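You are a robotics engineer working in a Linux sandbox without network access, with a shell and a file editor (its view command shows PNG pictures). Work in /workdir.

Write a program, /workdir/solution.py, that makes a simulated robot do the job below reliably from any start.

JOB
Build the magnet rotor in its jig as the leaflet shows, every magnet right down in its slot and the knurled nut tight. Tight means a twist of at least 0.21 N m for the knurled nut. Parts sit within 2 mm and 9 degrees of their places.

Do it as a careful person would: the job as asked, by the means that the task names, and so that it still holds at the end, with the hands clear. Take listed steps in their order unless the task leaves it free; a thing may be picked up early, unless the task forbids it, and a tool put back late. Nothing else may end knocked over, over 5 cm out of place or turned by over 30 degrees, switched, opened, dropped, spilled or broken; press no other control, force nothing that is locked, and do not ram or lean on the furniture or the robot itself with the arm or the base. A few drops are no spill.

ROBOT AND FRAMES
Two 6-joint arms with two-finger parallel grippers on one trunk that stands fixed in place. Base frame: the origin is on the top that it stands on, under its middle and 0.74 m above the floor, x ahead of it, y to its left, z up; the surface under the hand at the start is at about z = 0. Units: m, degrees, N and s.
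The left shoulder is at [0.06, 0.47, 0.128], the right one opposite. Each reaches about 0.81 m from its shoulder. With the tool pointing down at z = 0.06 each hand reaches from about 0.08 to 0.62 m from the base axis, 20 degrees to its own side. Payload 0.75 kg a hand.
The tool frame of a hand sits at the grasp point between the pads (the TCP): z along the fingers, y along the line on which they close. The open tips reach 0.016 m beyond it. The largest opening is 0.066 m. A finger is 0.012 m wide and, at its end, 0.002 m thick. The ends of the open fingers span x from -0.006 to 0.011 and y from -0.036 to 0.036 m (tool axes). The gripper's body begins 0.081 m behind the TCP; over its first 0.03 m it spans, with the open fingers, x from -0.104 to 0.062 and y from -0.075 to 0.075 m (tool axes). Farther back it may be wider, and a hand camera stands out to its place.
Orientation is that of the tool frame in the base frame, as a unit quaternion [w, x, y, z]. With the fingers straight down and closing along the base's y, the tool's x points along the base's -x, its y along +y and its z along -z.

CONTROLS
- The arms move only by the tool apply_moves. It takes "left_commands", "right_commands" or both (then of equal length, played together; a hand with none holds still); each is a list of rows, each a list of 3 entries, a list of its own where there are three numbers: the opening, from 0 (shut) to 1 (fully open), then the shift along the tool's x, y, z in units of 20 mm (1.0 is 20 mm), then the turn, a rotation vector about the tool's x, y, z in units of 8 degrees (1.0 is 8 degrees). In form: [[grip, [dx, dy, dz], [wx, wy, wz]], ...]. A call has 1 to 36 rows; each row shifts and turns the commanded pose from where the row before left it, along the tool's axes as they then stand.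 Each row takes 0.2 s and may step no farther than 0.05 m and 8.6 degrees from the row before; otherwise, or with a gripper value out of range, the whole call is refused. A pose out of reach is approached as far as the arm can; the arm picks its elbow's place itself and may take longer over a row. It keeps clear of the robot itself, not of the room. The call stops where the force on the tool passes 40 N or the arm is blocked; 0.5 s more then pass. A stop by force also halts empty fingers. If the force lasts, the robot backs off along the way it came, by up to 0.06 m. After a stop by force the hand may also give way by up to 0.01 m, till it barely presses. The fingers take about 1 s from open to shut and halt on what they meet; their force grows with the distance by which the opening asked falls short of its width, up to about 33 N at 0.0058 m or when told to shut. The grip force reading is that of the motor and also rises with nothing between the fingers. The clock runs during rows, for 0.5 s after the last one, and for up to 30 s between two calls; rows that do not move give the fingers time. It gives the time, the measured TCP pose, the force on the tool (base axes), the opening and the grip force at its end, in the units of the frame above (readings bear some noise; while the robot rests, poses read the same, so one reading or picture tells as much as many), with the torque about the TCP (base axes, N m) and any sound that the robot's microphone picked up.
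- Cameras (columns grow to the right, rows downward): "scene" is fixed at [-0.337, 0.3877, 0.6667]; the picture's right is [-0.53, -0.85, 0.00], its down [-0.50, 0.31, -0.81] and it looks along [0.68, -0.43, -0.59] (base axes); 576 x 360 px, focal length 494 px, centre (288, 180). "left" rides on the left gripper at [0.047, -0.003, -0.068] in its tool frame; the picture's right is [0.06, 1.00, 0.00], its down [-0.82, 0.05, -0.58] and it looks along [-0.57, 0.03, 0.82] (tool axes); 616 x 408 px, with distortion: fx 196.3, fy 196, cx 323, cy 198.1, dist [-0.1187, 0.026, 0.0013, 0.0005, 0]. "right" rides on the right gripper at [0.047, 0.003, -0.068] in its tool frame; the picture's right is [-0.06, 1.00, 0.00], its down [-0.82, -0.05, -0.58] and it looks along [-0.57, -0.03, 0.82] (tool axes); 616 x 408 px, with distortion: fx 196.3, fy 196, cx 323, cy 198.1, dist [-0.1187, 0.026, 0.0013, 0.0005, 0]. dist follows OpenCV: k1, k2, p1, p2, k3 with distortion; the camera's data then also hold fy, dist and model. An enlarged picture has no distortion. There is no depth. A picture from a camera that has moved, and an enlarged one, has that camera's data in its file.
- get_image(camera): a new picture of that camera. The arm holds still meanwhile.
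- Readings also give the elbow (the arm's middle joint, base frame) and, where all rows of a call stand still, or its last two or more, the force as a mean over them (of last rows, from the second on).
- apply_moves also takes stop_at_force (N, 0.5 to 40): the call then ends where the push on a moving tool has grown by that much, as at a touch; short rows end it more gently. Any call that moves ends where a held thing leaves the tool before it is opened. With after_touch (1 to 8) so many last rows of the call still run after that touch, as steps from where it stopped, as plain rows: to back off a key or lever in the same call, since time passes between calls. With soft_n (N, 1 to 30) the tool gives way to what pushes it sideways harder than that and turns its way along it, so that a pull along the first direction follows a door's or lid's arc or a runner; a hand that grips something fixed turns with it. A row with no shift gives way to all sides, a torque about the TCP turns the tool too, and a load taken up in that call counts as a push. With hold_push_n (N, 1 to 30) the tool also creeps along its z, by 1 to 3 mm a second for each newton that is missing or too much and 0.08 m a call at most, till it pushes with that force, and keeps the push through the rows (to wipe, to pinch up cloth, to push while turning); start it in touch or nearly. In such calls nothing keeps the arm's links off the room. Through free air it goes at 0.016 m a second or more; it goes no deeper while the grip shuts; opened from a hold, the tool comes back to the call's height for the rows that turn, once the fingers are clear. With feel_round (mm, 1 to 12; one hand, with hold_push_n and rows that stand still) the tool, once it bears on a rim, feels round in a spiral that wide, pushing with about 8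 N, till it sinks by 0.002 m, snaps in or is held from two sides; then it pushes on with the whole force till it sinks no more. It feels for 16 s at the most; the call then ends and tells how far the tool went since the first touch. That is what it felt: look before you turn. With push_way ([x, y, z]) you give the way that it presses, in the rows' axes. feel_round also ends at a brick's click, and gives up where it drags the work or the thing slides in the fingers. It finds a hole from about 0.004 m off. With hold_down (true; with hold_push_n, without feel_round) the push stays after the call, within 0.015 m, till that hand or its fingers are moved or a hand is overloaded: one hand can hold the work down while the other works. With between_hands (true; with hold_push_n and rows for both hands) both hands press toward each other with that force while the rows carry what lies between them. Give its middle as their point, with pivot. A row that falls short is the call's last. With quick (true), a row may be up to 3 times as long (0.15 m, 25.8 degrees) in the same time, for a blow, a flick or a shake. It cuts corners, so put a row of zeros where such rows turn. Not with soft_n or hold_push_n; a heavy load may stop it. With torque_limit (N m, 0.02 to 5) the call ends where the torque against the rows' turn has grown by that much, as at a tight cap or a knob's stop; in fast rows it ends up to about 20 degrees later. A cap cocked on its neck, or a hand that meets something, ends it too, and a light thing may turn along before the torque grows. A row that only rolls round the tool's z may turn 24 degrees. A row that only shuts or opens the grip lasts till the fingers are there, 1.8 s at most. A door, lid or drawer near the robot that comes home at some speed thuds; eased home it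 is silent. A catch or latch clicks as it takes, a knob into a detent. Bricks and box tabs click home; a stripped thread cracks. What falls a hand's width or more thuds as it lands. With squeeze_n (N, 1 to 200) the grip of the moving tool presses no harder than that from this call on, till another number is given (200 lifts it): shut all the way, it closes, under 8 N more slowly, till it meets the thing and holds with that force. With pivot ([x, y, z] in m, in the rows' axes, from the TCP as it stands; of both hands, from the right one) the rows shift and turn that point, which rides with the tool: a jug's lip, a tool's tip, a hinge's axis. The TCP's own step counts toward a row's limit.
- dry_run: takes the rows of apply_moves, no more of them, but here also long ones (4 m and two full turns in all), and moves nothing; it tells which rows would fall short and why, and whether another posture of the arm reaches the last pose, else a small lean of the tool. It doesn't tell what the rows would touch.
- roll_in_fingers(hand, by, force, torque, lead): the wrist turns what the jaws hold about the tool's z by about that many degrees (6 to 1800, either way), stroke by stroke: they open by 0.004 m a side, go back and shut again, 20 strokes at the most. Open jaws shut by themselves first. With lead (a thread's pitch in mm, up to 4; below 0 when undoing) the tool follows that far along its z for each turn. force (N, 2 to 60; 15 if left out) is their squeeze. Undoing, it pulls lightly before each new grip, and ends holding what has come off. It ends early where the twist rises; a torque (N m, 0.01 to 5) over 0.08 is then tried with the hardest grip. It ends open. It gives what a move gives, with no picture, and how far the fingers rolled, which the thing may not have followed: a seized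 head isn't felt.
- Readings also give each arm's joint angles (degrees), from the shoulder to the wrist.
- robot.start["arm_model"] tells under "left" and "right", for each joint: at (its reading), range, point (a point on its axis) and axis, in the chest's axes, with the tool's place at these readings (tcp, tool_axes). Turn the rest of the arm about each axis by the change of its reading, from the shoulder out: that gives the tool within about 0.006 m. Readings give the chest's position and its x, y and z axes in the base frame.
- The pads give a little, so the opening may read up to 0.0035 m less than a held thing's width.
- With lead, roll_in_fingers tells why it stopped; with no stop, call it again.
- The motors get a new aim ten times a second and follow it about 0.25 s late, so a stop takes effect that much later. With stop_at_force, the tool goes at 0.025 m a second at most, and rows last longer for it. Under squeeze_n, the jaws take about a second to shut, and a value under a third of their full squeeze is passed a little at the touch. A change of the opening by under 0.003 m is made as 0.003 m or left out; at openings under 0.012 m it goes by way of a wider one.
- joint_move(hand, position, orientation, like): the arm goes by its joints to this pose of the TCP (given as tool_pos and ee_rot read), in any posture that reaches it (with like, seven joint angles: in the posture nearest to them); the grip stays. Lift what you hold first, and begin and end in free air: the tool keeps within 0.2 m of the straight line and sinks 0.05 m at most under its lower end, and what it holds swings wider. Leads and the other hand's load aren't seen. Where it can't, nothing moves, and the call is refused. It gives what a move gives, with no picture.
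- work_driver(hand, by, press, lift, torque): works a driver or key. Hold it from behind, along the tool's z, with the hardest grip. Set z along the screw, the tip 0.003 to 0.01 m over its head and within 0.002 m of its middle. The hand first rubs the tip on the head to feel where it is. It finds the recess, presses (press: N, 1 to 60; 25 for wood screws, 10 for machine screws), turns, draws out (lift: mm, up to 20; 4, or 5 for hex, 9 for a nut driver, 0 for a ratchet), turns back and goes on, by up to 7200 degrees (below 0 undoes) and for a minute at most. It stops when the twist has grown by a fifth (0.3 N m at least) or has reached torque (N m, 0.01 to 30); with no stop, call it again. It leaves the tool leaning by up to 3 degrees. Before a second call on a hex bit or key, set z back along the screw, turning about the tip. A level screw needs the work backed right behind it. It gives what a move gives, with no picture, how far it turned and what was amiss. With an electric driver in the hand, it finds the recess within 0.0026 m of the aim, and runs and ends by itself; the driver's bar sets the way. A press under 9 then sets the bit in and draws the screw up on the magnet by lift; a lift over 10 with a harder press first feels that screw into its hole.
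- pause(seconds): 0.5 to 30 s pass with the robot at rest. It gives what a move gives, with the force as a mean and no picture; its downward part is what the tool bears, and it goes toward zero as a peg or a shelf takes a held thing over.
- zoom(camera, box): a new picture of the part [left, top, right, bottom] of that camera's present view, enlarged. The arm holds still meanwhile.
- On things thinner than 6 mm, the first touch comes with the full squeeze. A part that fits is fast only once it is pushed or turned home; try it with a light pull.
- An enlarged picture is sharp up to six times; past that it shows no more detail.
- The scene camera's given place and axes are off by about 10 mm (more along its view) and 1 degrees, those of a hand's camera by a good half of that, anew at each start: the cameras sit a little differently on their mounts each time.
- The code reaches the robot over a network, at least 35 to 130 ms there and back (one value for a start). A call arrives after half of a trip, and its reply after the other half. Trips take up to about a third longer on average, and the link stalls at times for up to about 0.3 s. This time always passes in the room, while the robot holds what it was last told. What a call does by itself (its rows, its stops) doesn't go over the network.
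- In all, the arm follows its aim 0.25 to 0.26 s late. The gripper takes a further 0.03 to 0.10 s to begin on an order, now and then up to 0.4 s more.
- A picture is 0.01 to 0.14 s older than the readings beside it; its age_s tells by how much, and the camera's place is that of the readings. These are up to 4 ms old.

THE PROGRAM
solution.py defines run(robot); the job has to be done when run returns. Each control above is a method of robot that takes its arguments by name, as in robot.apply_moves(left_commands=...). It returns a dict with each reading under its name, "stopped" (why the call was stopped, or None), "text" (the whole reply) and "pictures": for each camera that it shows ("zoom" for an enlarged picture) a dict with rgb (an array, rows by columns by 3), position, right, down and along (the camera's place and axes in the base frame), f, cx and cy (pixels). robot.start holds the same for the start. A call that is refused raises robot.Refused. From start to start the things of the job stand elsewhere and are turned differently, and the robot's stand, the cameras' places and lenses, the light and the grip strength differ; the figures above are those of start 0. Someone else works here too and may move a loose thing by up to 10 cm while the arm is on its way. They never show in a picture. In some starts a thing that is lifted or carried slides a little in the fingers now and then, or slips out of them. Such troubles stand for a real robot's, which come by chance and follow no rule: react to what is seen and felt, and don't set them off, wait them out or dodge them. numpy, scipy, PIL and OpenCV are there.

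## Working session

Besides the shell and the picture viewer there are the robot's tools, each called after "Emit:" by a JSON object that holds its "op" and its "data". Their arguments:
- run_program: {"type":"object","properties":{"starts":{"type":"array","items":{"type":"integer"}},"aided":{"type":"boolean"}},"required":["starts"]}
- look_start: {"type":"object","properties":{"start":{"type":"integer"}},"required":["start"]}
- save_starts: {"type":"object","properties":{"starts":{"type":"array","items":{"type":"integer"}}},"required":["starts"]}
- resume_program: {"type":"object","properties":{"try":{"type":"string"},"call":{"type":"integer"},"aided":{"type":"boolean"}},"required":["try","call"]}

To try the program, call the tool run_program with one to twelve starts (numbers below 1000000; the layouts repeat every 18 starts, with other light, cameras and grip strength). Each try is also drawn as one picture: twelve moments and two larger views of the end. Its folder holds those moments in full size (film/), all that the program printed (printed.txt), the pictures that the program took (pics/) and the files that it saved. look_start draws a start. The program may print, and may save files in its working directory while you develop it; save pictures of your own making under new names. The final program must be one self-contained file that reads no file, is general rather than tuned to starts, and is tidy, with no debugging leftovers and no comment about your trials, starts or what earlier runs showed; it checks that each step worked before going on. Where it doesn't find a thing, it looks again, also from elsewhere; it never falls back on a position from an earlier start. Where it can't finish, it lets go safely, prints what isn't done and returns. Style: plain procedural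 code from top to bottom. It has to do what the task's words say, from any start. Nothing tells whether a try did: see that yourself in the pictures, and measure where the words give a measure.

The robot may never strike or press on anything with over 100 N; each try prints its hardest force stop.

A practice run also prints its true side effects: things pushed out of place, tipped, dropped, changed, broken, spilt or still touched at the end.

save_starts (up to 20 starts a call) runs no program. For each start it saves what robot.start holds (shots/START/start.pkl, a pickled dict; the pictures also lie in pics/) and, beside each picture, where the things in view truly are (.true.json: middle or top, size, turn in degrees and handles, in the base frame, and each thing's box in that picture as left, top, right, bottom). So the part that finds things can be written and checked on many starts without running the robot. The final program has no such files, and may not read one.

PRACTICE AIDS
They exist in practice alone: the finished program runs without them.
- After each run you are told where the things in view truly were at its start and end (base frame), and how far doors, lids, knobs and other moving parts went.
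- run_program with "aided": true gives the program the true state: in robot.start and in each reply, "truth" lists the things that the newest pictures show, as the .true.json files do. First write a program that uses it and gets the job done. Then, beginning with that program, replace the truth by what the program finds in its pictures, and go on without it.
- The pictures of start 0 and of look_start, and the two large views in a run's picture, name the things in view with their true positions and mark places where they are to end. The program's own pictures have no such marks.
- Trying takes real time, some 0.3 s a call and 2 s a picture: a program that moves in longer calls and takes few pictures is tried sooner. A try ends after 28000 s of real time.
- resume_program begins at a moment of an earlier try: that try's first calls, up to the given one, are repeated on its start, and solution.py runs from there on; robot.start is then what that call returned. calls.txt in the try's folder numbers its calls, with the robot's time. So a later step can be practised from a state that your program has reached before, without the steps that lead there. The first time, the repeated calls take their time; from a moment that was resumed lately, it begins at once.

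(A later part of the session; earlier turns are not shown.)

```bash
cd /workdir/dev; wc -l s/*.py main.py; cat rs.sh; cat s/a_geom.py s/b_arm.py s/c_move.py
```

```text
   98 s/a_geom.py
  140 s/b_arm.py
   91 s/c_move.py
  165 s/d_shapes.py
  239 s/e_vision.py
  150 s/f_calib.py
  259 s/g_find.py
  199 s/h_handle.py
  315 s/i_steps.py
   16 main.py
 1672 total
#!/bin/bash
# rs.sh RUN CK FIRST  -> build resuming from checkpoint ; rs.sh alone -> full
cd /workdir/dev; cp main.py e.py
[ -n "$1" ] && echo "RESUME=('/workdir/runs/$1/ck_$2.pkl',$3)" >> e.py
[ -n "$4" ] && cat $4 >> e.py
./mk.sh e.py; [ -n "$1" ] && grep -h "CHECKPOINT $2 " /workdir/runs/$1/{printed,out}.txt -s; python -m pyflakes /workdir/solution.py 2>/dev/null | head
"""Build the magnet rotor in its jig.

Lengths are in mm and angles in degrees, except for joint angles (radians).
Poses are 4 x 4 matrices. The hand cameras measure every part by fitting its
edges; the arms' readings are corrected by a calibration made on the jig.
"""
import cv2
import numpy as np
from numpy.linalg import inv, norm
from scipy.optimize import least_squares
from scipy.spatial import ConvexHull
from scipy.spatial.transform import Rotation

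STATE = {}
ARMS = {}


class Mishap(Exception):
    """Something went amiss that a new attempt may mend."""


class Unfinished(Exception):
    """The job can't go on."""


# ---------------------------------------------------------------- geometry

def pose(turn=None, place=(0, 0, 0)):
    T = np.eye(4)
    if turn is not None:
        T[:3, :3] = turn
    T[:3, 3] = place
    return T


def rot(vector):
    return cv2.Rodrigues(np.array(vector, float))[0]


def rotvec(R):
    return Rotation.from_matrix(R[:3, :3]).as_rotvec()


def rx(angle):
    return pose(rot([np.radians(angle), 0, 0]))


def ry(angle):
    return pose(rot([0, np.radians(angle), 0]))


def rz(angle):
    return pose(rot([0, 0, np.radians(angle)]))


def at(x=0, y=0, z=0):
    return pose(None, (x, y, z))


def twist(x):
    return pose(rot(x[:3]), x[3:6])


def apply(T, points):
    return np.asarray(points, float) @ T[:3, :3].T + T[:3, 3]


def unit(v):
    return np.asarray(v, float) / (norm(v) + 1e-12)


def angle_between(a, b):
    return float(np.degrees(np.arccos(np.clip(unit(a) @ unit(b), -1, 1))))


def turn_size(A, B):
    return np.degrees(norm(rotvec(inv(A) @ B)))


def nearest_turn(R):
    u, _, v = np.linalg.svd(np.array(R, float))
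    return u @ v


def turn_onto(a, b):
    """The smallest turn that takes direction a to direction b."""
    return pose(rot(unit(np.cross(a, b)) * np.radians(angle_between(a, b))))


def between(A, B, share):
    R = A[:3, :3] @ rot(rotvec(inv(A) @ B) * share)
    return pose(R, A[:3, 3] + share * (B[:3, 3] - A[:3, 3]))


def heading(T):
    return np.degrees(np.arctan2(T[1, 0], T[0, 0]))


# ---------------------------------------------------------------- the arms

JOINTS = [0, 1, 3, 4, 5, 6]
DOWN = ry(180)
TIP = np.array([3.5, 0, 15.5])
FRICTION = np.radians([0.1, 1.0, 0.3, 0.04, 0.15, 0.24])


def quaternion_pose(place, quaternion):
    w, x, y, z = quaternion
    return pose(Rotation.from_quat([x, y, z, w]).as_matrix(), 1000 * np.array(place))


def picture_pose(picture):
    axes = np.array([picture["right"], picture["down"], picture["along"]]).T
    return pose(nearest_turn(axes), 1000 * np.array(picture["position"]))


def forward(arm, q):
    """The tool pose that the motors read at joint angles q, and its Jacobian."""
    T, axes, points = arm["chest"], [], []
    for point, axis, change in zip(arm["points"], arm["axes"], q - arm["zero"]):
        axes.append(T[:3, :3] @ axis)
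        points.append(apply(T, point))
        R = rot(axis * change)
        T = T @ pose(R, point - R @ point)
    T = T @ arm["tool"]
    return T, np.vstack([np.transpose(axes), np.cross(axes, T[:3, 3] - np.array(points)).T])


def pose_error(goal, T):
    return np.r_[rotvec(goal[:3, :3] @ T[:3, :3].T), goal[:3, 3] - T[:3, 3]]


def inverse(arm, goal, q):
    """Joint angles near q for a read pose, or None where it is out of reach."""
    weight = np.array([200, 200, 200, 1, 1, 1.0])
    for _ in range(25):
        T, J = forward(arm, q)
        error, J = pose_error(goal, T) * weight, J * weight[:, None]
        if norm(error) < 0.005:
            return q
        step = np.linalg.solve(J.T @ J + np.eye(6), J.T @ error)
        q = q + step / max(1, abs(step).max() / 0.5)
    return None


def note(reply):
    """Take over the readings of a reply."""
    STATE["reply"] = reply
    for hand, arm in ARMS.items():
        arm["read"] = quaternion_pose(reply[hand + "_tool_pos"], reply[hand + "_ee_rot"])
        q = np.radians(reply[hand + "_joint angles"])[JOINTS]
        T, J = forward(arm, q)
        weight = np.array([1000, 1000, 1000, 20, 20, 20.0])
        J = J * weight[:, None]
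        error = pose_error(arm["read"], T) * weight
        arm["q"] = q + np.linalg.solve(J.T @ J + 1000 ** 2 * np.eye(6), J.T @ error)
        arm["width"] = 1000 * reply[hand + "_gripper_width"]
    return reply


def set_up(robot):
    start = robot.start
    STATE.update({"robot": robot, "built": [], "waiting": [], "surveys": 0, "bare": np.zeros(len(FLOOR), bool)})
    for hand in ("left", "right"):
        model, picture = start["arm_model"][hand], start["pictures"][hand]
        read = quaternion_pose(start[hand + "_tool_pos"], start[hand + "_ee_rot"])
        ARMS[hand] = dict(
            hand=hand,
            chest=pose(nearest_turn(np.transpose(start["chest axes"])),
                       1000 * np.array(start["chest position"])),
            points=1000 * np.array(model["point"])[JOINTS],
            axes=[unit(model["axis"][j]) for j in JOINTS],
            zero=np.radians(model["at"])[JOINTS],
            limits=np.radians(model["range"])[JOINTS],
            tool=pose(nearest_turn(np.transpose(model["tool_axes"])), 1000 * np.array(model["tcp"])),
            lens={key: picture[key] for key in ("f", "fy", "cx", "cy", "dist")},
            size=picture["rgb"].shape[1::-1],
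            base=np.eye(4), offsets=np.zeros(6), lead=np.array([FRICTION, -FRICTION]),
            command=read, grip=1.0, load=0.0, halted=False, held=0)
    note(start)
    for hand, arm in ARMS.items():
        arm["read_mount"] = inv(forward(arm, arm["q"])[0]) @ picture_pose(start["pictures"][hand])
        arm["mount"] = at(*-TIP) @ arm["read_mount"]


def rows_through(arm, commands):
    """Rows that lead through read poses, rounded as the robot rounds them."""
    rows, T = [], arm["command"]
    for goal in commands:
        first, step = T, inv(T) @ goal
        count = int(max(1, np.ceil(norm(step[:3, 3]) / 40), np.ceil(turn_size(T, goal) / 8.2)))
        for i in range(count):
            step = inv(T) @ between(first, goal, (i + 1) / count)
            shift = np.round(step[:3, 3], 1)
            turn = np.round(np.degrees(rotvec(step)) / 0.04) * 0.04
            T = T @ pose(rot(np.radians(turn)), shift)
            rows.append(([float(arm["grip"]), (shift / 20).tolist(), (turn / 8).tolist()], T))
    return rows


def halt(arm):
    """After a stop the robot's own aim is where the arm stands."""
    arm["command"], arm["halted"] = forward(arm, arm["q"] + sag(arm, arm["q"]))[0], True
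    return False


def send(arm, commands, **options):
    """Play read poses; False if the robot stopped on the way."""
    rows = rows_through(arm, commands)
    for i in range(0, len(rows), 36):
        part = rows[i:i + 36]
        reply = note(STATE["robot"].apply_moves(
            **{arm["hand"] + "_commands": [row for row, _ in part]}, **options))
        arm["command"] = part[-1][1]
        if reply["stopped"]:
            halt(arm)
        if arm["width"] < 0.6 * arm["held"] - 1:
            arm["held"] = arm["load"] = 0
            STATE["last seen"] = at(*tip_pose(arm)[:2, 3])
            raise Mishap("the part left the fingers")
        if reply["stopped"]:
            return False
    return True


def joint_move(arm, T):
    """Go to a read pose by the joints, which also sets the robot's own aim afresh; False if that is refused."""
    robot, (x, y, z, w) = STATE["robot"], Rotation.from_matrix(T[:3, :3]).as_quat()
    try:
        note(robot.joint_move(hand=arm["hand"], position=(T[:3, 3] / 1000).tolist(), orientation=[w, x, y, z],
                              like=list(STATE["reply"][arm["hand"] + "_joint angles"])))
    except robot.Refused as refusal:
        print("REFUSED", refusal)
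        return False
    arm["command"], arm["halted"] = T, False
    return True




def tip_pose(arm, q=None):
    """Where the fingertips truly are, by the calibration; z runs along the fingers."""
    return arm["base"] @ forward(arm, (arm["q"] if q is None else q) + arm["offsets"])[0] @ at(*TIP)


def joints_for(arm, T, near=None):
    """Joint readings that put the fingertips at the true pose T, or None."""
    goal = inv(arm["base"]) @ T @ at(*-TIP)
    shoulder, wrist = apply(arm["chest"], arm["points"][1]), apply(goal, [0, 0, -200])
    if norm(wrist - shoulder) > 604:
        return None
    if near is None:
        q = np.radians([0, 10, 80, 0, 85, 0])
        q[0] = arm["axes"][0][2] * np.arctan2(*(wrist - shoulder)[1::-1])
        rolled = [q + [0, 0, 0, 0, 0, roll] for roll in np.arange(-3, 3.1, 1.0)]
        q = inverse(arm, goal, min(rolled, key=lambda q: turn_size(forward(arm, q)[0], goal)))
    else:
        q = inverse(arm, goal, near + arm["offsets"])
    if q is None:
        return None
    q = q - arm["offsets"]
    if near is None:
        q[5] = (q[5] + np.pi) % (2 * np.pi) - np.pi
    low = np.maximum(arm["limits"][:, 0] + 0.06, np.radians([-170, -70, 26, -100, 12, -180]))
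    high = np.minimum(arm["limits"][:, 1] - 0.06, np.radians([170, 90, 155, 100, 130, 180]))
    return q if (low < q).all() and (q < high).all() else None


def sag(arm, q):
    """By how much the joints' aims must lead to bear the arm's weight."""
    lever = forward(arm, q)[1][5]
    return np.radians([0, 0.0026, 0.001, 0, 0, 0]) * lever * (1 + 0.9 * arm["load"])


def play(arm, path, still=1, learn=0.0, **options):
    """Follow joint readings, leading each joint against its weight and friction."""
    start, (up, down), commands = arm["q"], arm["lead"], []
    for q in path:
        way = np.clip((q - start) / 0.002, -1, 1)
        commands.append(forward(arm, q + sag(arm, q) + (up + down) / 2 + way * (up - down) / 2)[0])
    done = send(arm, commands + commands[-1:] * still, **options)
    if done and (norm(tip_pose(arm, q)[:3, 3] - tip_pose(arm)[:3, 3]) > 25 or abs(q - arm["q"]).max() > 0.15):
        return halt(arm)
    for joint in np.flatnonzero(done & (abs(q - start) > 0.004)):
        arm["lead"][int(way[joint] < 0), joint] += learn * np.clip(q[joint] - arm["q"][joint], -0.008, 0.008)
    return done


def straight_path(arm, T, step):
    first, q, path = tip_pose(arm), arm["q"], []
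    count = int(max(norm(T[:3, 3] - first[:3, 3]) / step, turn_size(first, T) / 7)) + 1
    for i in range(count):
        q = joints_for(arm, between(first, T, (i + 1) / count), q)
        if q is None:
            return None
        path.append(q)
    return path


def move(arm, T, step=20, still=1, **options):
    """Go straight to the true pose T; False if that is out of reach or blocked."""
    path = straight_path(arm, T, step)
    return path is not None and play(arm, path, still, **options)


def swing(arm, T, still=1):
    """Take the fingertips straight to T through free air, turning the hand as the joints allow."""
    last, first, here = joints_for(arm, T), arm["q"], tip_pose(arm)
    if last is None:
        return False
    count, path = int(max(norm(T[:3, 3] - here[:3, 3]) / 25, abs(last - first).max() / 0.11)) + 2, []
    for share in np.arange(1, count + 1) / count:
        share = (share + (1 - np.cos(np.pi * share)) / 2) / 2
        q = first + (last - first) * share
        on_line = joints_for(arm, pose(tip_pose(arm, q)[:3, :3], between(here, T, share)[:3, 3]), q)
        path.append(q if on_line is None else on_line)
    return play(arm, path, still)


def approach(arm, T, distances, way=(0, 0, 1)):
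    """Come up to T in stages through free air, learning at each by how much the joints fall short."""
    return all(move(arm, at(*np.multiply(way, distance)) @ T, step=4 + distance / 3, still=2, learn=0.5)
               for distance in distances)


def set_grip(arm, width, **options):
    arm["grip"] = float(np.clip(width / 66, 0, 1))
    return send(arm, [arm["command"]], **options)
```

```bash
cd /workdir/dev; cat s/d_shapes.py s/e_vision.py
```

```text
# ---------------------------------------------------------------- shapes
# An edge is a row of a point and a direction; a solid is rows of bounding planes.

def ring(radius, z, count=40):
    a = (np.arange(count) + 0.5) * 2 * np.pi / count
    c, s = np.cos(a), np.sin(a)
    return np.c_[radius * c, radius * s, 0 * a + z, -s, c, 0 * a]


def line(p, q, count=10):
    p, q = np.array(p, float), np.array(q, float)
    shares = np.linspace(0.1, 0.9, count)[:, None]
    return np.c_[p + shares * (q - p), np.tile(unit(q - p), (count, 1))]


def placed(T, edges):
    return np.c_[apply(T, edges[:, :3]), edges[:, 3:] @ T[:3, :3].T]


def rectangle(x, y, length, width, z, count=6):
    corners = [(x + a * length / 2, y + b * width / 2, z) for a, b in ((1, -1), (1, 1), (-1, 1), (-1, -1))]
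    return np.vstack([line(corners[i - 1], corners[i], count) for i in range(4)])


def double_d(radius, flats, z, count=36):
    arcs, x = ring(radius, z, count), np.sqrt(radius ** 2 - flats ** 2 / 4)
    lines = [line((x, y, z), (-x, y, z), 2 * count // 9) for y in (flats / 2, -flats / 2)]
    return np.vstack([arcs[abs(arcs[:, 1]) < 0.45 * flats]] + lines)


def flanks(radius, low, high, eye, count=10, flats=1e3):
    """The two lines that bound an upright cylinder as seen from the eye."""
    towards = np.arctan2(eye[1], eye[0])
    spread = np.arccos(min(1, radius / norm(eye[:2])))
    lines = []
    for a in (towards - spread, towards + spread):
        y = np.clip(radius * np.sin(a), -flats / 2, flats / 2)
        x = np.sign(np.cos(a)) * np.sqrt(radius ** 2 - y ** 2)
        lines.append(line((x, y, low), (x, y, high), count))
    return np.vstack(lines)


def outline(corners, eye, step=1.0):
    """The edges that bound a convex body as seen from the eye."""
    rays = (corners - eye) @ turn_onto([0, 0, 1], corners.mean(0) - eye)[:3, :3]
    hull = corners[cv2.convexHull(np.float32(1000 * rays[:, :2] / rays[:, 2:]), returnPoints=False)[:, 0]]
    return np.vstack([line(p, q, int(norm(p - q) / step))
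                      for p, q in zip(hull, np.roll(hull, 1, 0)) if norm(p - q) > 2 * step])


def drum(radius, low, high, flats=1e3):
    """The corners of an upright cylinder."""
    return np.vstack([ring(radius, z, 24)[:, :3] for z in (low, high)]).clip([-1e3, -flats / 2, -1e3], [1e3, flats / 2, 1e3])


def solid(corners):
    return np.unique(np.round(ConvexHull(corners).equations * [1, 1, 1, -1], 5), axis=0)


def corners_of(xs, ys, zs):
    return np.array([(x, y, z) for x in xs for y in ys for z in zs], float)


def moved(T, solids):
    return [np.c_[s[:, :3] @ T[:3, :3].T, s[:, 3] + s[:, :3] @ T[:3, :3].T @ T[:3, 3]] for s in solids]


def hidden(points, eye, solids):
    """Which points lie behind or within one of the solids."""
    behind = np.zeros(len(points), bool)
    for planes in solids:
        slope = (eye - points) @ planes[:, :3].T + 1e-9
        meet = (planes[:, 3] - 0.06 - points @ planes[:, :3].T) / slope
        behind |= np.where(slope < 0, meet, 0).max(1).clip(0) < np.where(slope > 0, meet, 1).min(1).clip(max=1)
    return behind


def jig_edges(eye):
    return np.vstack([ring(21, 28, 80), double_d(7.16, 9.2, 28), rectangle(0, 0, 110, 80, 6.3, 20),
                      rectangle(0, -32, 62.1, 9.2, 8.3, 10)])


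def shaft_edges(eye):
    return np.vstack([double_d(7.03, 9.1, 0), flanks(7.03, 0, 20, eye, 10, 9.1), ring(11, 20), ring(11, 26.55),
                      flanks(11, 20, 26.5, eye, 4), flanks(6.9, 28, 64, eye, 16, 10.67),
                      double_d(6.9, 10.67, 64.2), flanks(4.97, 66, 82, eye), ring(3.77, 84, 24)])


def plate_edges(eye):
    rim = np.vstack([ring(29, 0.4, 64), ring(29, 3.6, 64)])
    near = rim[:, :2] @ eye[:2] > 29 ** 2
    return np.vstack([rim[near == ((rim[:, 2] < 2) == (eye[2] > 2))], ring(7.25, 3.3 if eye[2] > 2 else 0.7, 24)])


def core_edges(eye):
    slots = np.vstack([rectangle(14, 0, 5.35, 19.35, 0, 4), rectangle(22.5, 0, 5.35, 13.35, 0, 4)])
    face = np.vstack([placed(rz(a), slots) for a in (0, 90, 180, 270)] + [double_d(7.1, 10.85, 0)])
    return np.vstack([placed(at(z=30 * (eye[2] > 15)), face), ring(29, 0, 64), ring(29, 30, 64),
                      flanks(29, 0, 30, eye)])


def nut_edges(eye):
    return np.vstack([ring(14.8, 6.6, 60), ring(14.8, 15.4, 60), ring(9.9, 0.4), flanks(14.9, 7, 15, eye, 6),
                      flanks(10, 0.5, 6, eye, 4), ring(5.3, 16 * (eye[2] > 8), 30)])


def part(name, body, **facts):
    corners = np.vstack(body)
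    return dict(dict(name=name, body=body, solids=[solid(lump) for lump in body], corners=corners,
                     height=round(corners[:, 2].max()), raised=0, most_tilt=90, leeway=3.5, step=30, reach=15),
                **facts)


def magnet_shape(name, width):
    corners = np.vstack([corners_of((-x, x), (-y, y), (15 - z, 15 + z)) for x, y, z in
                         np.array([width / 2, 2.47, 14.88]) - 0.9 * (1 - np.eye(3))])
    return part(name, [corners], width=width, radius=20, edges=lambda eye: outline(corners, eye, 0.8),
                period=180, two_ended=True, colour="dark", tilts=[0], fallen=[30, 60, 90], sure=0.8, most_tilt=-22.5,
                grip_height=24, grips=[(yaw, (4.8, width)[yaw % 180 > 0], 0) for yaw in range(0, 360, 90)])


def finger_shape(width):
    """The fingers in the frame of their tips, at this opening."""
    y = width / 2 - 0.05
    upper, lower, outer = np.array([[5.05, y, 0], [-5.05, y, 0], [5.05, y + 1.6, 0]])
    edges = np.vstack([line(upper, lower, 24), line(lower, lower + 22 * np.array([-0.345, 0.1, -1]), 30),
                       line(outer, outer + 12 * np.array([0.21, 0.46, -1]), 30), line(upper, outer, 3)])
    wedge = np.vstack([corners_of((-5.4, 5.4), (y - 0.3, y + 2), [0.3]),
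                       corners_of((-27, 18), (y + 5.7, y + 31), [-60])])
    both = np.vstack([edges, edges * [1, -1, 1, 1, -1, 1]])
    return dict(edges=lambda eye: both, solids=[], wedges=[solid(wedge), solid(wedge * [1, -1, 1])])


def tray_edges(eye):
    edges = np.vstack([placed(T, shape["edges"](apply(inv(T), eye))[::2]) for shape, T in TRAY_SLOTS])
    return edges[edges[:, 2] > 15]


def round_grips(width):
    return [(yaw, width, 0) for yaw in range(0, 360, 15)]


# A part's frame lies in the middle of its lower end as it is built in. tilts and fallen list how it may lie.
# A grip is a turn about its axis, the width there and a cost.
JIG = dict(name="jig", height=28, radius=70, edges=jig_edges, solids=[solid(drum(21, 8, 28))])
SHAFT = part("shaft", [drum(7.03, 0, 20, 9.1), drum(11, 20, 26.55), drum(6.9, 26, 64.2, 10.67), drum(4.7, 64, 83.6)],
             radius=46, edges=shaft_edges, period=180, two_ended=False, tilts=[0], fallen=[96, 80, 64], step=15,
             colour="grey", coloured=[drum(11, 25, 26.55), drum(4.9, 64, 84)], sure=0.58, most_tilt=5, leeway=0.3,
             grip_height=38, grips=[(yaw, (10.7, 13.8)[yaw % 180 > 0], 4 * (yaw % 180 > 0)) for yaw in range(0, 360, 30)])
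SHOULDER = dict(height=140, edges=lambda eye: double_d(6.9, 10.67, 64.2, 72), solids=SHAFT["solids"][2:],
                colour="grey", body=[drum(6.9, 64, 65, 10.67), drum(4.9, 64, 84)])
PLATE = part("plate", [drum(29, 0, 4)], radius=31, edges=plate_edges, solids=[], period=0, two_ended=True,
             colour="brass", tilts=[0], raised=16, fallen=[15, 30], sure=0.85, grip_height=2, grips=round_grips(58))
CORE = part("core", [drum(29, 0, 30)], radius=34, edges=core_edges, period=180, two_ended=True,
            colour="grey", tilts=[0], fallen=[12, 90], sure=0.78, grip_height=22, grips=round_grips(58))
NUT = part("nut", [drum(14.7, 6.6, 15.5), drum(9.9, 0.4, 7)], radius=18, edges=nut_edges, period=0, two_ended=False,
           colour="dark", tilts=[0, 20, 40, 60, 90, 130, 155, 180], fallen=[], sure=0.7, grip_height=11,
           grips=round_grips(29.6))
WIDE = magnet_shape("wide magnet", 18.9)
NARROW = magnet_shape("narrow magnet", 12.9)
TRAY_SLOTS = [(shape, at(x, y, 4)) for shape, y in ((WIDE, 30), (NARROW, -30)) for x in (-66, -22, 22, 66)]
TRAY = part("tray", [apply(T, shape["corners"]).clip([-99, -99, 15]) for shape, T in TRAY_SLOTS], radius=90,
            edges=tray_edges, solids=[], period=360, colour="dark", tilts=[0], raised=15, fallen=[], sure=0.9,
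            step=6, reach=48)

# ---------------------------------------------------------------- measuring in pictures

def view_of(picture, camera):
    rgb = picture["rgb"]
    image = cv2.GaussianBlur(16 * np.sqrt(np.float32(rgb) + 4), (0, 0), 0.8)
    return dict(rgb=rgb, image=image, f=picture["f"], middle=np.array([picture["cx"], picture["cy"]]) - 0.5,
                camera=camera, covers=[], fingers=[])


def zoom(arm, box):
    """An enlarged part of a hand camera's picture, with the camera's true pose."""
    picture = STATE["robot"].zoom(camera=arm["hand"], box=[int(n) for n in box])["pictures"]["zoom"]
    view = view_of(picture, tip_pose(arm) @ arm["mount"])
    return with_fingers(dict(view, q=arm["q"]), arm)


def with_fingers(view, arm):
    """A picture in which what lies behind an arm's fingers counts as covered."""
    wedges = moved(tip_pose(arm), finger_shape(arm["width"])["wedges"])
    return dict(view, covers=view["covers"] + wedges, fingers=view["fingers"] + wedges)


def look(arm, point, radius):
    """An enlarged picture of what lies round a point."""
    lens, size = arm["lens"], np.array(arm["size"])
    ball = np.vstack([placed(turn, ring(radius, 0, 12))[:, :3] for turn in (rx(0), rx(90), ry(90))])
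    ball += apply(inv(tip_pose(arm) @ arm["mount"]), point)
    ball[:, 2] = np.maximum(ball[:, 2], 0.55 * norm(ball[:, :2], axis=1) + 1)
    matrix = np.array([[lens["f"], 0, lens["cx"]], [0, lens["fy"], lens["cy"]], [0, 0, 1]])
    pixels = cv2.projectPoints(ball, np.zeros(3), np.zeros(3), matrix, np.array(lens["dist"], float))[0][:, 0]
    low = np.clip(pixels.min(0), 0, size - 40)
    return zoom(arm, np.r_[low, np.clip(pixels.max(0), low + 40, size)])


def look_at(arm, shape, T, margin=6):
    return look(arm, middle_of(shape, T), shape["radius"] + margin)


def middle_of(shape, T):
    return apply(T, [0, 0, shape["height"] / 2])


def project(view, T, edges):
    """The pixels of edge points and the edges' normals in the picture."""
    edges = placed(inv(view["camera"]) @ T, edges)
    rays = edges[:, :2] / np.maximum(edges[:, 2:3], 1)
    along = edges[:, 3:5] - rays * edges[:, 5:]
    along /= norm(along, axis=1)[:, None] + 1e-12
    return rays * view["f"] + view["middle"], np.c_[along[:, 1], -along[:, 0]]


def pixels_of(view, points):
    rays = apply(inv(view["camera"]), points)
    return rays[:, :2] / np.maximum(rays[:, 2:], 1) * view["f"] + view["middle"]


def in_picture(view, pixels):
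    return ((pixels > 3) & (pixels < np.array(view["rgb"].shape[1::-1]) - 4)).all(1)


def in_sight(view, points):
    return in_picture(view, pixels_of(view, points)) & ~hidden(points, view["camera"][:3, 3], view["covers"])


def seen_edges(view, shape, T):
    eye = apply(inv(T), view["camera"][:3, 3])
    edges = shape["edges"](eye)
    return edges[~hidden(edges[:, :3], eye, shape["solids"] + moved(inv(T), view["covers"]))]


def nearest_edges(view, pixels, normals, reach):
    """How far along each normal the picture shows an edge, and whether it shows one."""
    steps = np.arange(-reach - 1, reach + 1.01, 0.5)
    profile = 0
    for aside in (-1.5, 0, 1.5):
        grid = np.float32((pixels + aside * normals[:, ::-1] * [1, -1])[:, None] + steps[:, None] * normals[:, None])
        profile += cv2.remap(view["image"], grid, None, cv2.INTER_LINEAR, borderMode=cv2.BORDER_REPLICATE) / 3
    slope, steps = norm(profile[:, 2:] - profile[:, :-2], axis=2), steps[2:-2]
    before, here, after = slope[:, :-2], slope[:, 1:-1], slope[:, 2:]
    merit = np.where((here >= before) & (here > after), here * np.exp(-(steps / reach) ** 2), 0)
    best = np.arange(len(pixels)), merit.argmax(1)
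    bend = np.minimum(before[best] - 2 * here[best] + after[best], -1e-6)
    offsets = steps[best[1]] + np.clip(0.25 * (before[best] - after[best]) / bend, -0.5, 0.5)
    return offsets, (merit[best] > 0) & (here[best] > 2.5)


def fit(views, shape, T, spread, expected=None, frame=None, reaches=(10, 7, 5, 3, 2, 2)):
    """Move a shape from T onto its edges; gives the pose and the share of edges that match.

    spread tells how far it may lie from the expected pose: three turns, then three shifts,
    in the axes of frame or else in its own.
    """
    expected = T if expected is None else expected
    own = np.eye(4) if frame is None else inv(frame) @ expected
    change = np.kron(np.eye(2), own[:3, :3])
    change[3:, :3] = np.cross(own[:3, 3], own[:3, :3].T).T
    stiffness = change.T @ np.diag(1 / np.r_[np.radians(spread[:3]), spread[3:]] ** 2) @ change
    sizes = np.array([view["f"] / apply(inv(view["camera"]), T[:3, 3])[2] for view in views])
    for reach in reaches:
        rows, misses, count = [np.zeros((0, 6))], [np.zeros(0)], 0
        for view, scale in zip(views, sizes.min() / sizes):
            edges = seen_edges(view, shape, T)
            pixels, normals = project(view, T, edges)
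            inside = in_picture(view, pixels)
            if inside.any():
                offsets, found = nearest_edges(view, pixels[inside], normals[inside], reach)
                points, normals = edges[inside][found, :3], normals[inside][found]
                local = inv(view["camera"]) @ T
                rays = apply(local, points)
                pull = np.c_[normals, -(normals * rays[:, :2]).sum(1) / rays[:, 2]] * view["f"] / rays[:, 2:]
                pull = pull @ local[:3, :3]
                rows.append(scale * np.c_[np.cross(points, pull), pull])
                misses.append(scale * offsets[found])
                count += inside.sum()
        J, misses, x = np.vstack(rows), np.concatenate(misses), np.zeros(6)
        away = inv(expected) @ T
        away = np.r_[rotvec(away), away[:3, 3]]
        for _ in range(6):
            weights = 1 / (1 + ((misses - J @ x) / max(0.6, reach / 4)) ** 2)
            x = np.linalg.solve(J.T @ (J * weights[:, None]) + stiffness, J.T @ (weights * misses) - stiffness @ away)
        T = T @ twist(x)
    return T, (abs(misses - J @ x) < 1).sum() / max(count, 30)


def edge_maps(view, shrink):
    """For eight directions, how clearly each pixel of the shrunken picture lies on such an edge."""
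    if shrink not in view:
        small = cv2.resize(view["image"], None, fx=1 / shrink, fy=1 / shrink, interpolation=cv2.INTER_AREA)
        small = cv2.GaussianBlur(small, (0, 0), 0.8)
        gx, gy = cv2.Sobel(small, -1, 1, 0), cv2.Sobel(small, -1, 0, 1)
        slopes = np.array([norm(gx * np.float32(np.cos(a)) + gy * np.float32(np.sin(a)), axis=2)
                           for a in np.arange(8) * np.pi / 8])
        view[shrink] = (slopes - np.roll(slopes, 4, 0)) / (slopes.max(0) + 25)
    return view[shrink]


def colour_map(view, colour, shrink):
    """How well each pixel of the shrunken picture has a colour, from -0.5 to 0.5; 0 where it is covered."""
    if (colour, shrink) not in view:
        small = cv2.resize(np.float32(view["rgb"]), None, fx=1 / shrink, fy=1 / shrink, interpolation=cv2.INTER_AREA)
        red, green, blue = np.log(small + 8).transpose(2, 0, 1)
        greenness, warmth = green - (red + blue) / 2, red - blue
        if (greenness > 0.3).mean() > 0.03:
            warmth -= np.median(warmth[greenness > 0.3]) + 0.3
        table = np.minimum((greenness - 0.19) / 0.16, (0.15 - warmth) / 0.2)
        grey = np.minimum(-table, (0.14 - warmth) / 0.12)
        maps = dict(table=table, grey=grey, brass=(warmth - 0.55) / 0.3,
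                    dark=np.maximum(np.minimum(-table, (4.6 - green - np.maximum(warmth - 0.1, 0) * 4) / 0.4),
                                    (3.65 - green) / 0.3))
        pixels = (np.dstack(np.indices(green.shape)[::-1]).reshape(-1, 2) + 0.5) * shrink - 0.5
        rays = np.c_[(pixels - view["middle"]) / view["f"], np.ones(len(pixels))]
        covered = hidden(apply(view["camera"], 400 * rays), view["camera"][:3, 3], view["fingers"])
        view[colour, shrink] = np.float32(maps[colour].clip(-0.5, 0.5) * ~covered.reshape(green.shape))
    return view[colour, shrink]


def edge_match(view, shape, T, reach, shrink):
    """The score of a shape's edges for each shift of up to reach pixels of the shrunken picture."""
    pixels, normals = project(view, T, seen_edges(view, shape, T))
    count = len(seen_edges(dict(view, covers=[]), shape, T))
    maps, total = edge_maps(view, shrink), np.zeros((2 * reach + 1, 2 * reach + 1), np.float32)
    directions = np.int32(np.round(np.arctan2(normals[:, 1], normals[:, 0]) * 8 / np.pi)) % 8
    corners = np.int32(np.round(np.clip((pixels + 0.5) / shrink - 0.5, -1e4, 1e4))) - reach
    for (x, y), direction in zip(corners.tolist(), directions.tolist()):
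        piece = maps[direction, max(y, 0):max(y + 2 * reach + 1, 0), max(x, 0):max(x + 2 * reach + 1, 0)]
        total[max(-y, 0):max(-y, 0) + piece.shape[0], max(-x, 0):max(-x, 0) + piece.shape[1]] += piece
    return total / max(len(pixels), 0.6 * count, 20)


def colour_match(view, shape, T, reach, shrink):
    """Likewise, by how much more of a part's colour lies within its outline than in a band round it."""
    def outlines(lumps):
        return [((pixels_of(view, apply(T, lump)) + 0.5) / shrink - 0.5).clip(-300, 600) for lump in lumps]

    def filled(lumps):
        mask = np.zeros(size[::-1], np.uint8)
        for pixels in outlines(lumps):
            cv2.fillConvexPoly(mask, cv2.convexHull(np.int32(16 * (pixels - low))), 1, shift=4)
        return mask
    band = int(np.clip(3 * view["f"] / norm((T - view["camera"])[:3, 3]) / shrink, 2, 8))
    pixels = np.vstack(outlines(shape["body"]))
    low = np.int32(pixels.min(0)) - band - 1
    size = np.int32(pixels.max(0)) + band + 2 - low
    whole = filled(shape["body"])
    inside = filled(shape["coloured"]) if "coloured" in shape and T[2, 2] > 0.7 else whole
    around = cv2.dilate(whole, cv2.getStructuringElement(cv2.MORPH_ELLIPSE, (2 * band + 1,) * 2)) - whole
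    rim = inside - cv2.erode(inside, np.ones((2 * band + 1,) * 2))
    weights = (inside / (inside.sum() + 1) + rim / (rim.sum() + 1)) / 2 - around / (around.sum() + 1)
    piece = cv2.warpAffine(colour_map(view, shape["colour"], shrink), np.c_[np.eye(2), reach - low],
                           (size + 2 * reach).tolist(), flags=cv2.INTER_NEAREST)
    return cv2.matchTemplate(piece, np.float32(weights), cv2.TM_CCORR)


def match(view, shape, T, reach, shrink):
    """A shape's score by its edges and, where it has one, by its colour."""
    score = edge_match(view, shape, T, reach, shrink)
    return score + 0.6 * colour_match(view, shape, T, reach, shrink) if "colour" in shape else score


def snap(view, shape, poses, reach, level=False, shrink=3):
    """The best of some poses, shifted by up to reach across the line of sight (or level), and its score."""
    best, camera = (poses[0], -1), view["camera"]
    for T in poses:
        middle = apply(T, [0, 0, shape.get("height", 0) / 2])
        ray = apply(inv(camera), middle)
        if ray[2] < 20:
            continue
        pixels = int(reach * view["f"] / ray[2] / shrink) + 1
        scores = match(view, shape, T, pixels, shrink)
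        row, column = np.unravel_index(scores.argmax(), scores.shape)
        if scores[row, column] > best[1]:
            way = camera[:3, :3] @ (ray + np.array([column - pixels, row - pixels, 0]) * shrink * ray[2] / view["f"])
            if level and way[2] < -1:
                way = way * (middle[2] - camera[2, 3]) / way[2]
            best = at(*(camera[:3, 3] + way - middle)) @ T, scores[row, column]
    return best


def search(views, shape, poses, shifts, shrink=3, slack=0):
    """The pose and shift that match several pictures best, and the score; the pictures may disagree by slack pixels."""
    best = poses[0], -1
    for T in poses:
        middle, total = middle_of(shape, T)[None], 0
        for view in views:
            steps = np.int32(np.round((pixels_of(view, middle + shifts) - pixels_of(view, middle)) / shrink))
            reach = min(int(abs(steps).max()), 150)
            scores = match(view, shape, T, reach, shrink)
            scores = 0.3 * scores + 0.7 * cv2.dilate(scores, np.ones((2 * slack + 1,) * 2))
            total += scores[tuple(np.clip(steps + reach, 0, 2 * reach).T[::-1])] / len(views)
        if total.max() > best[1]:
            best = at(*shifts[total.argmax()]) @ T, total.max()
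    return best


def at_depths(view, T, shares):
    """A pose at several distances along its line of sight."""
    return [at(*(T[:3, 3] - view["camera"][:3, 3]) * share) @ T for share in shares]
```

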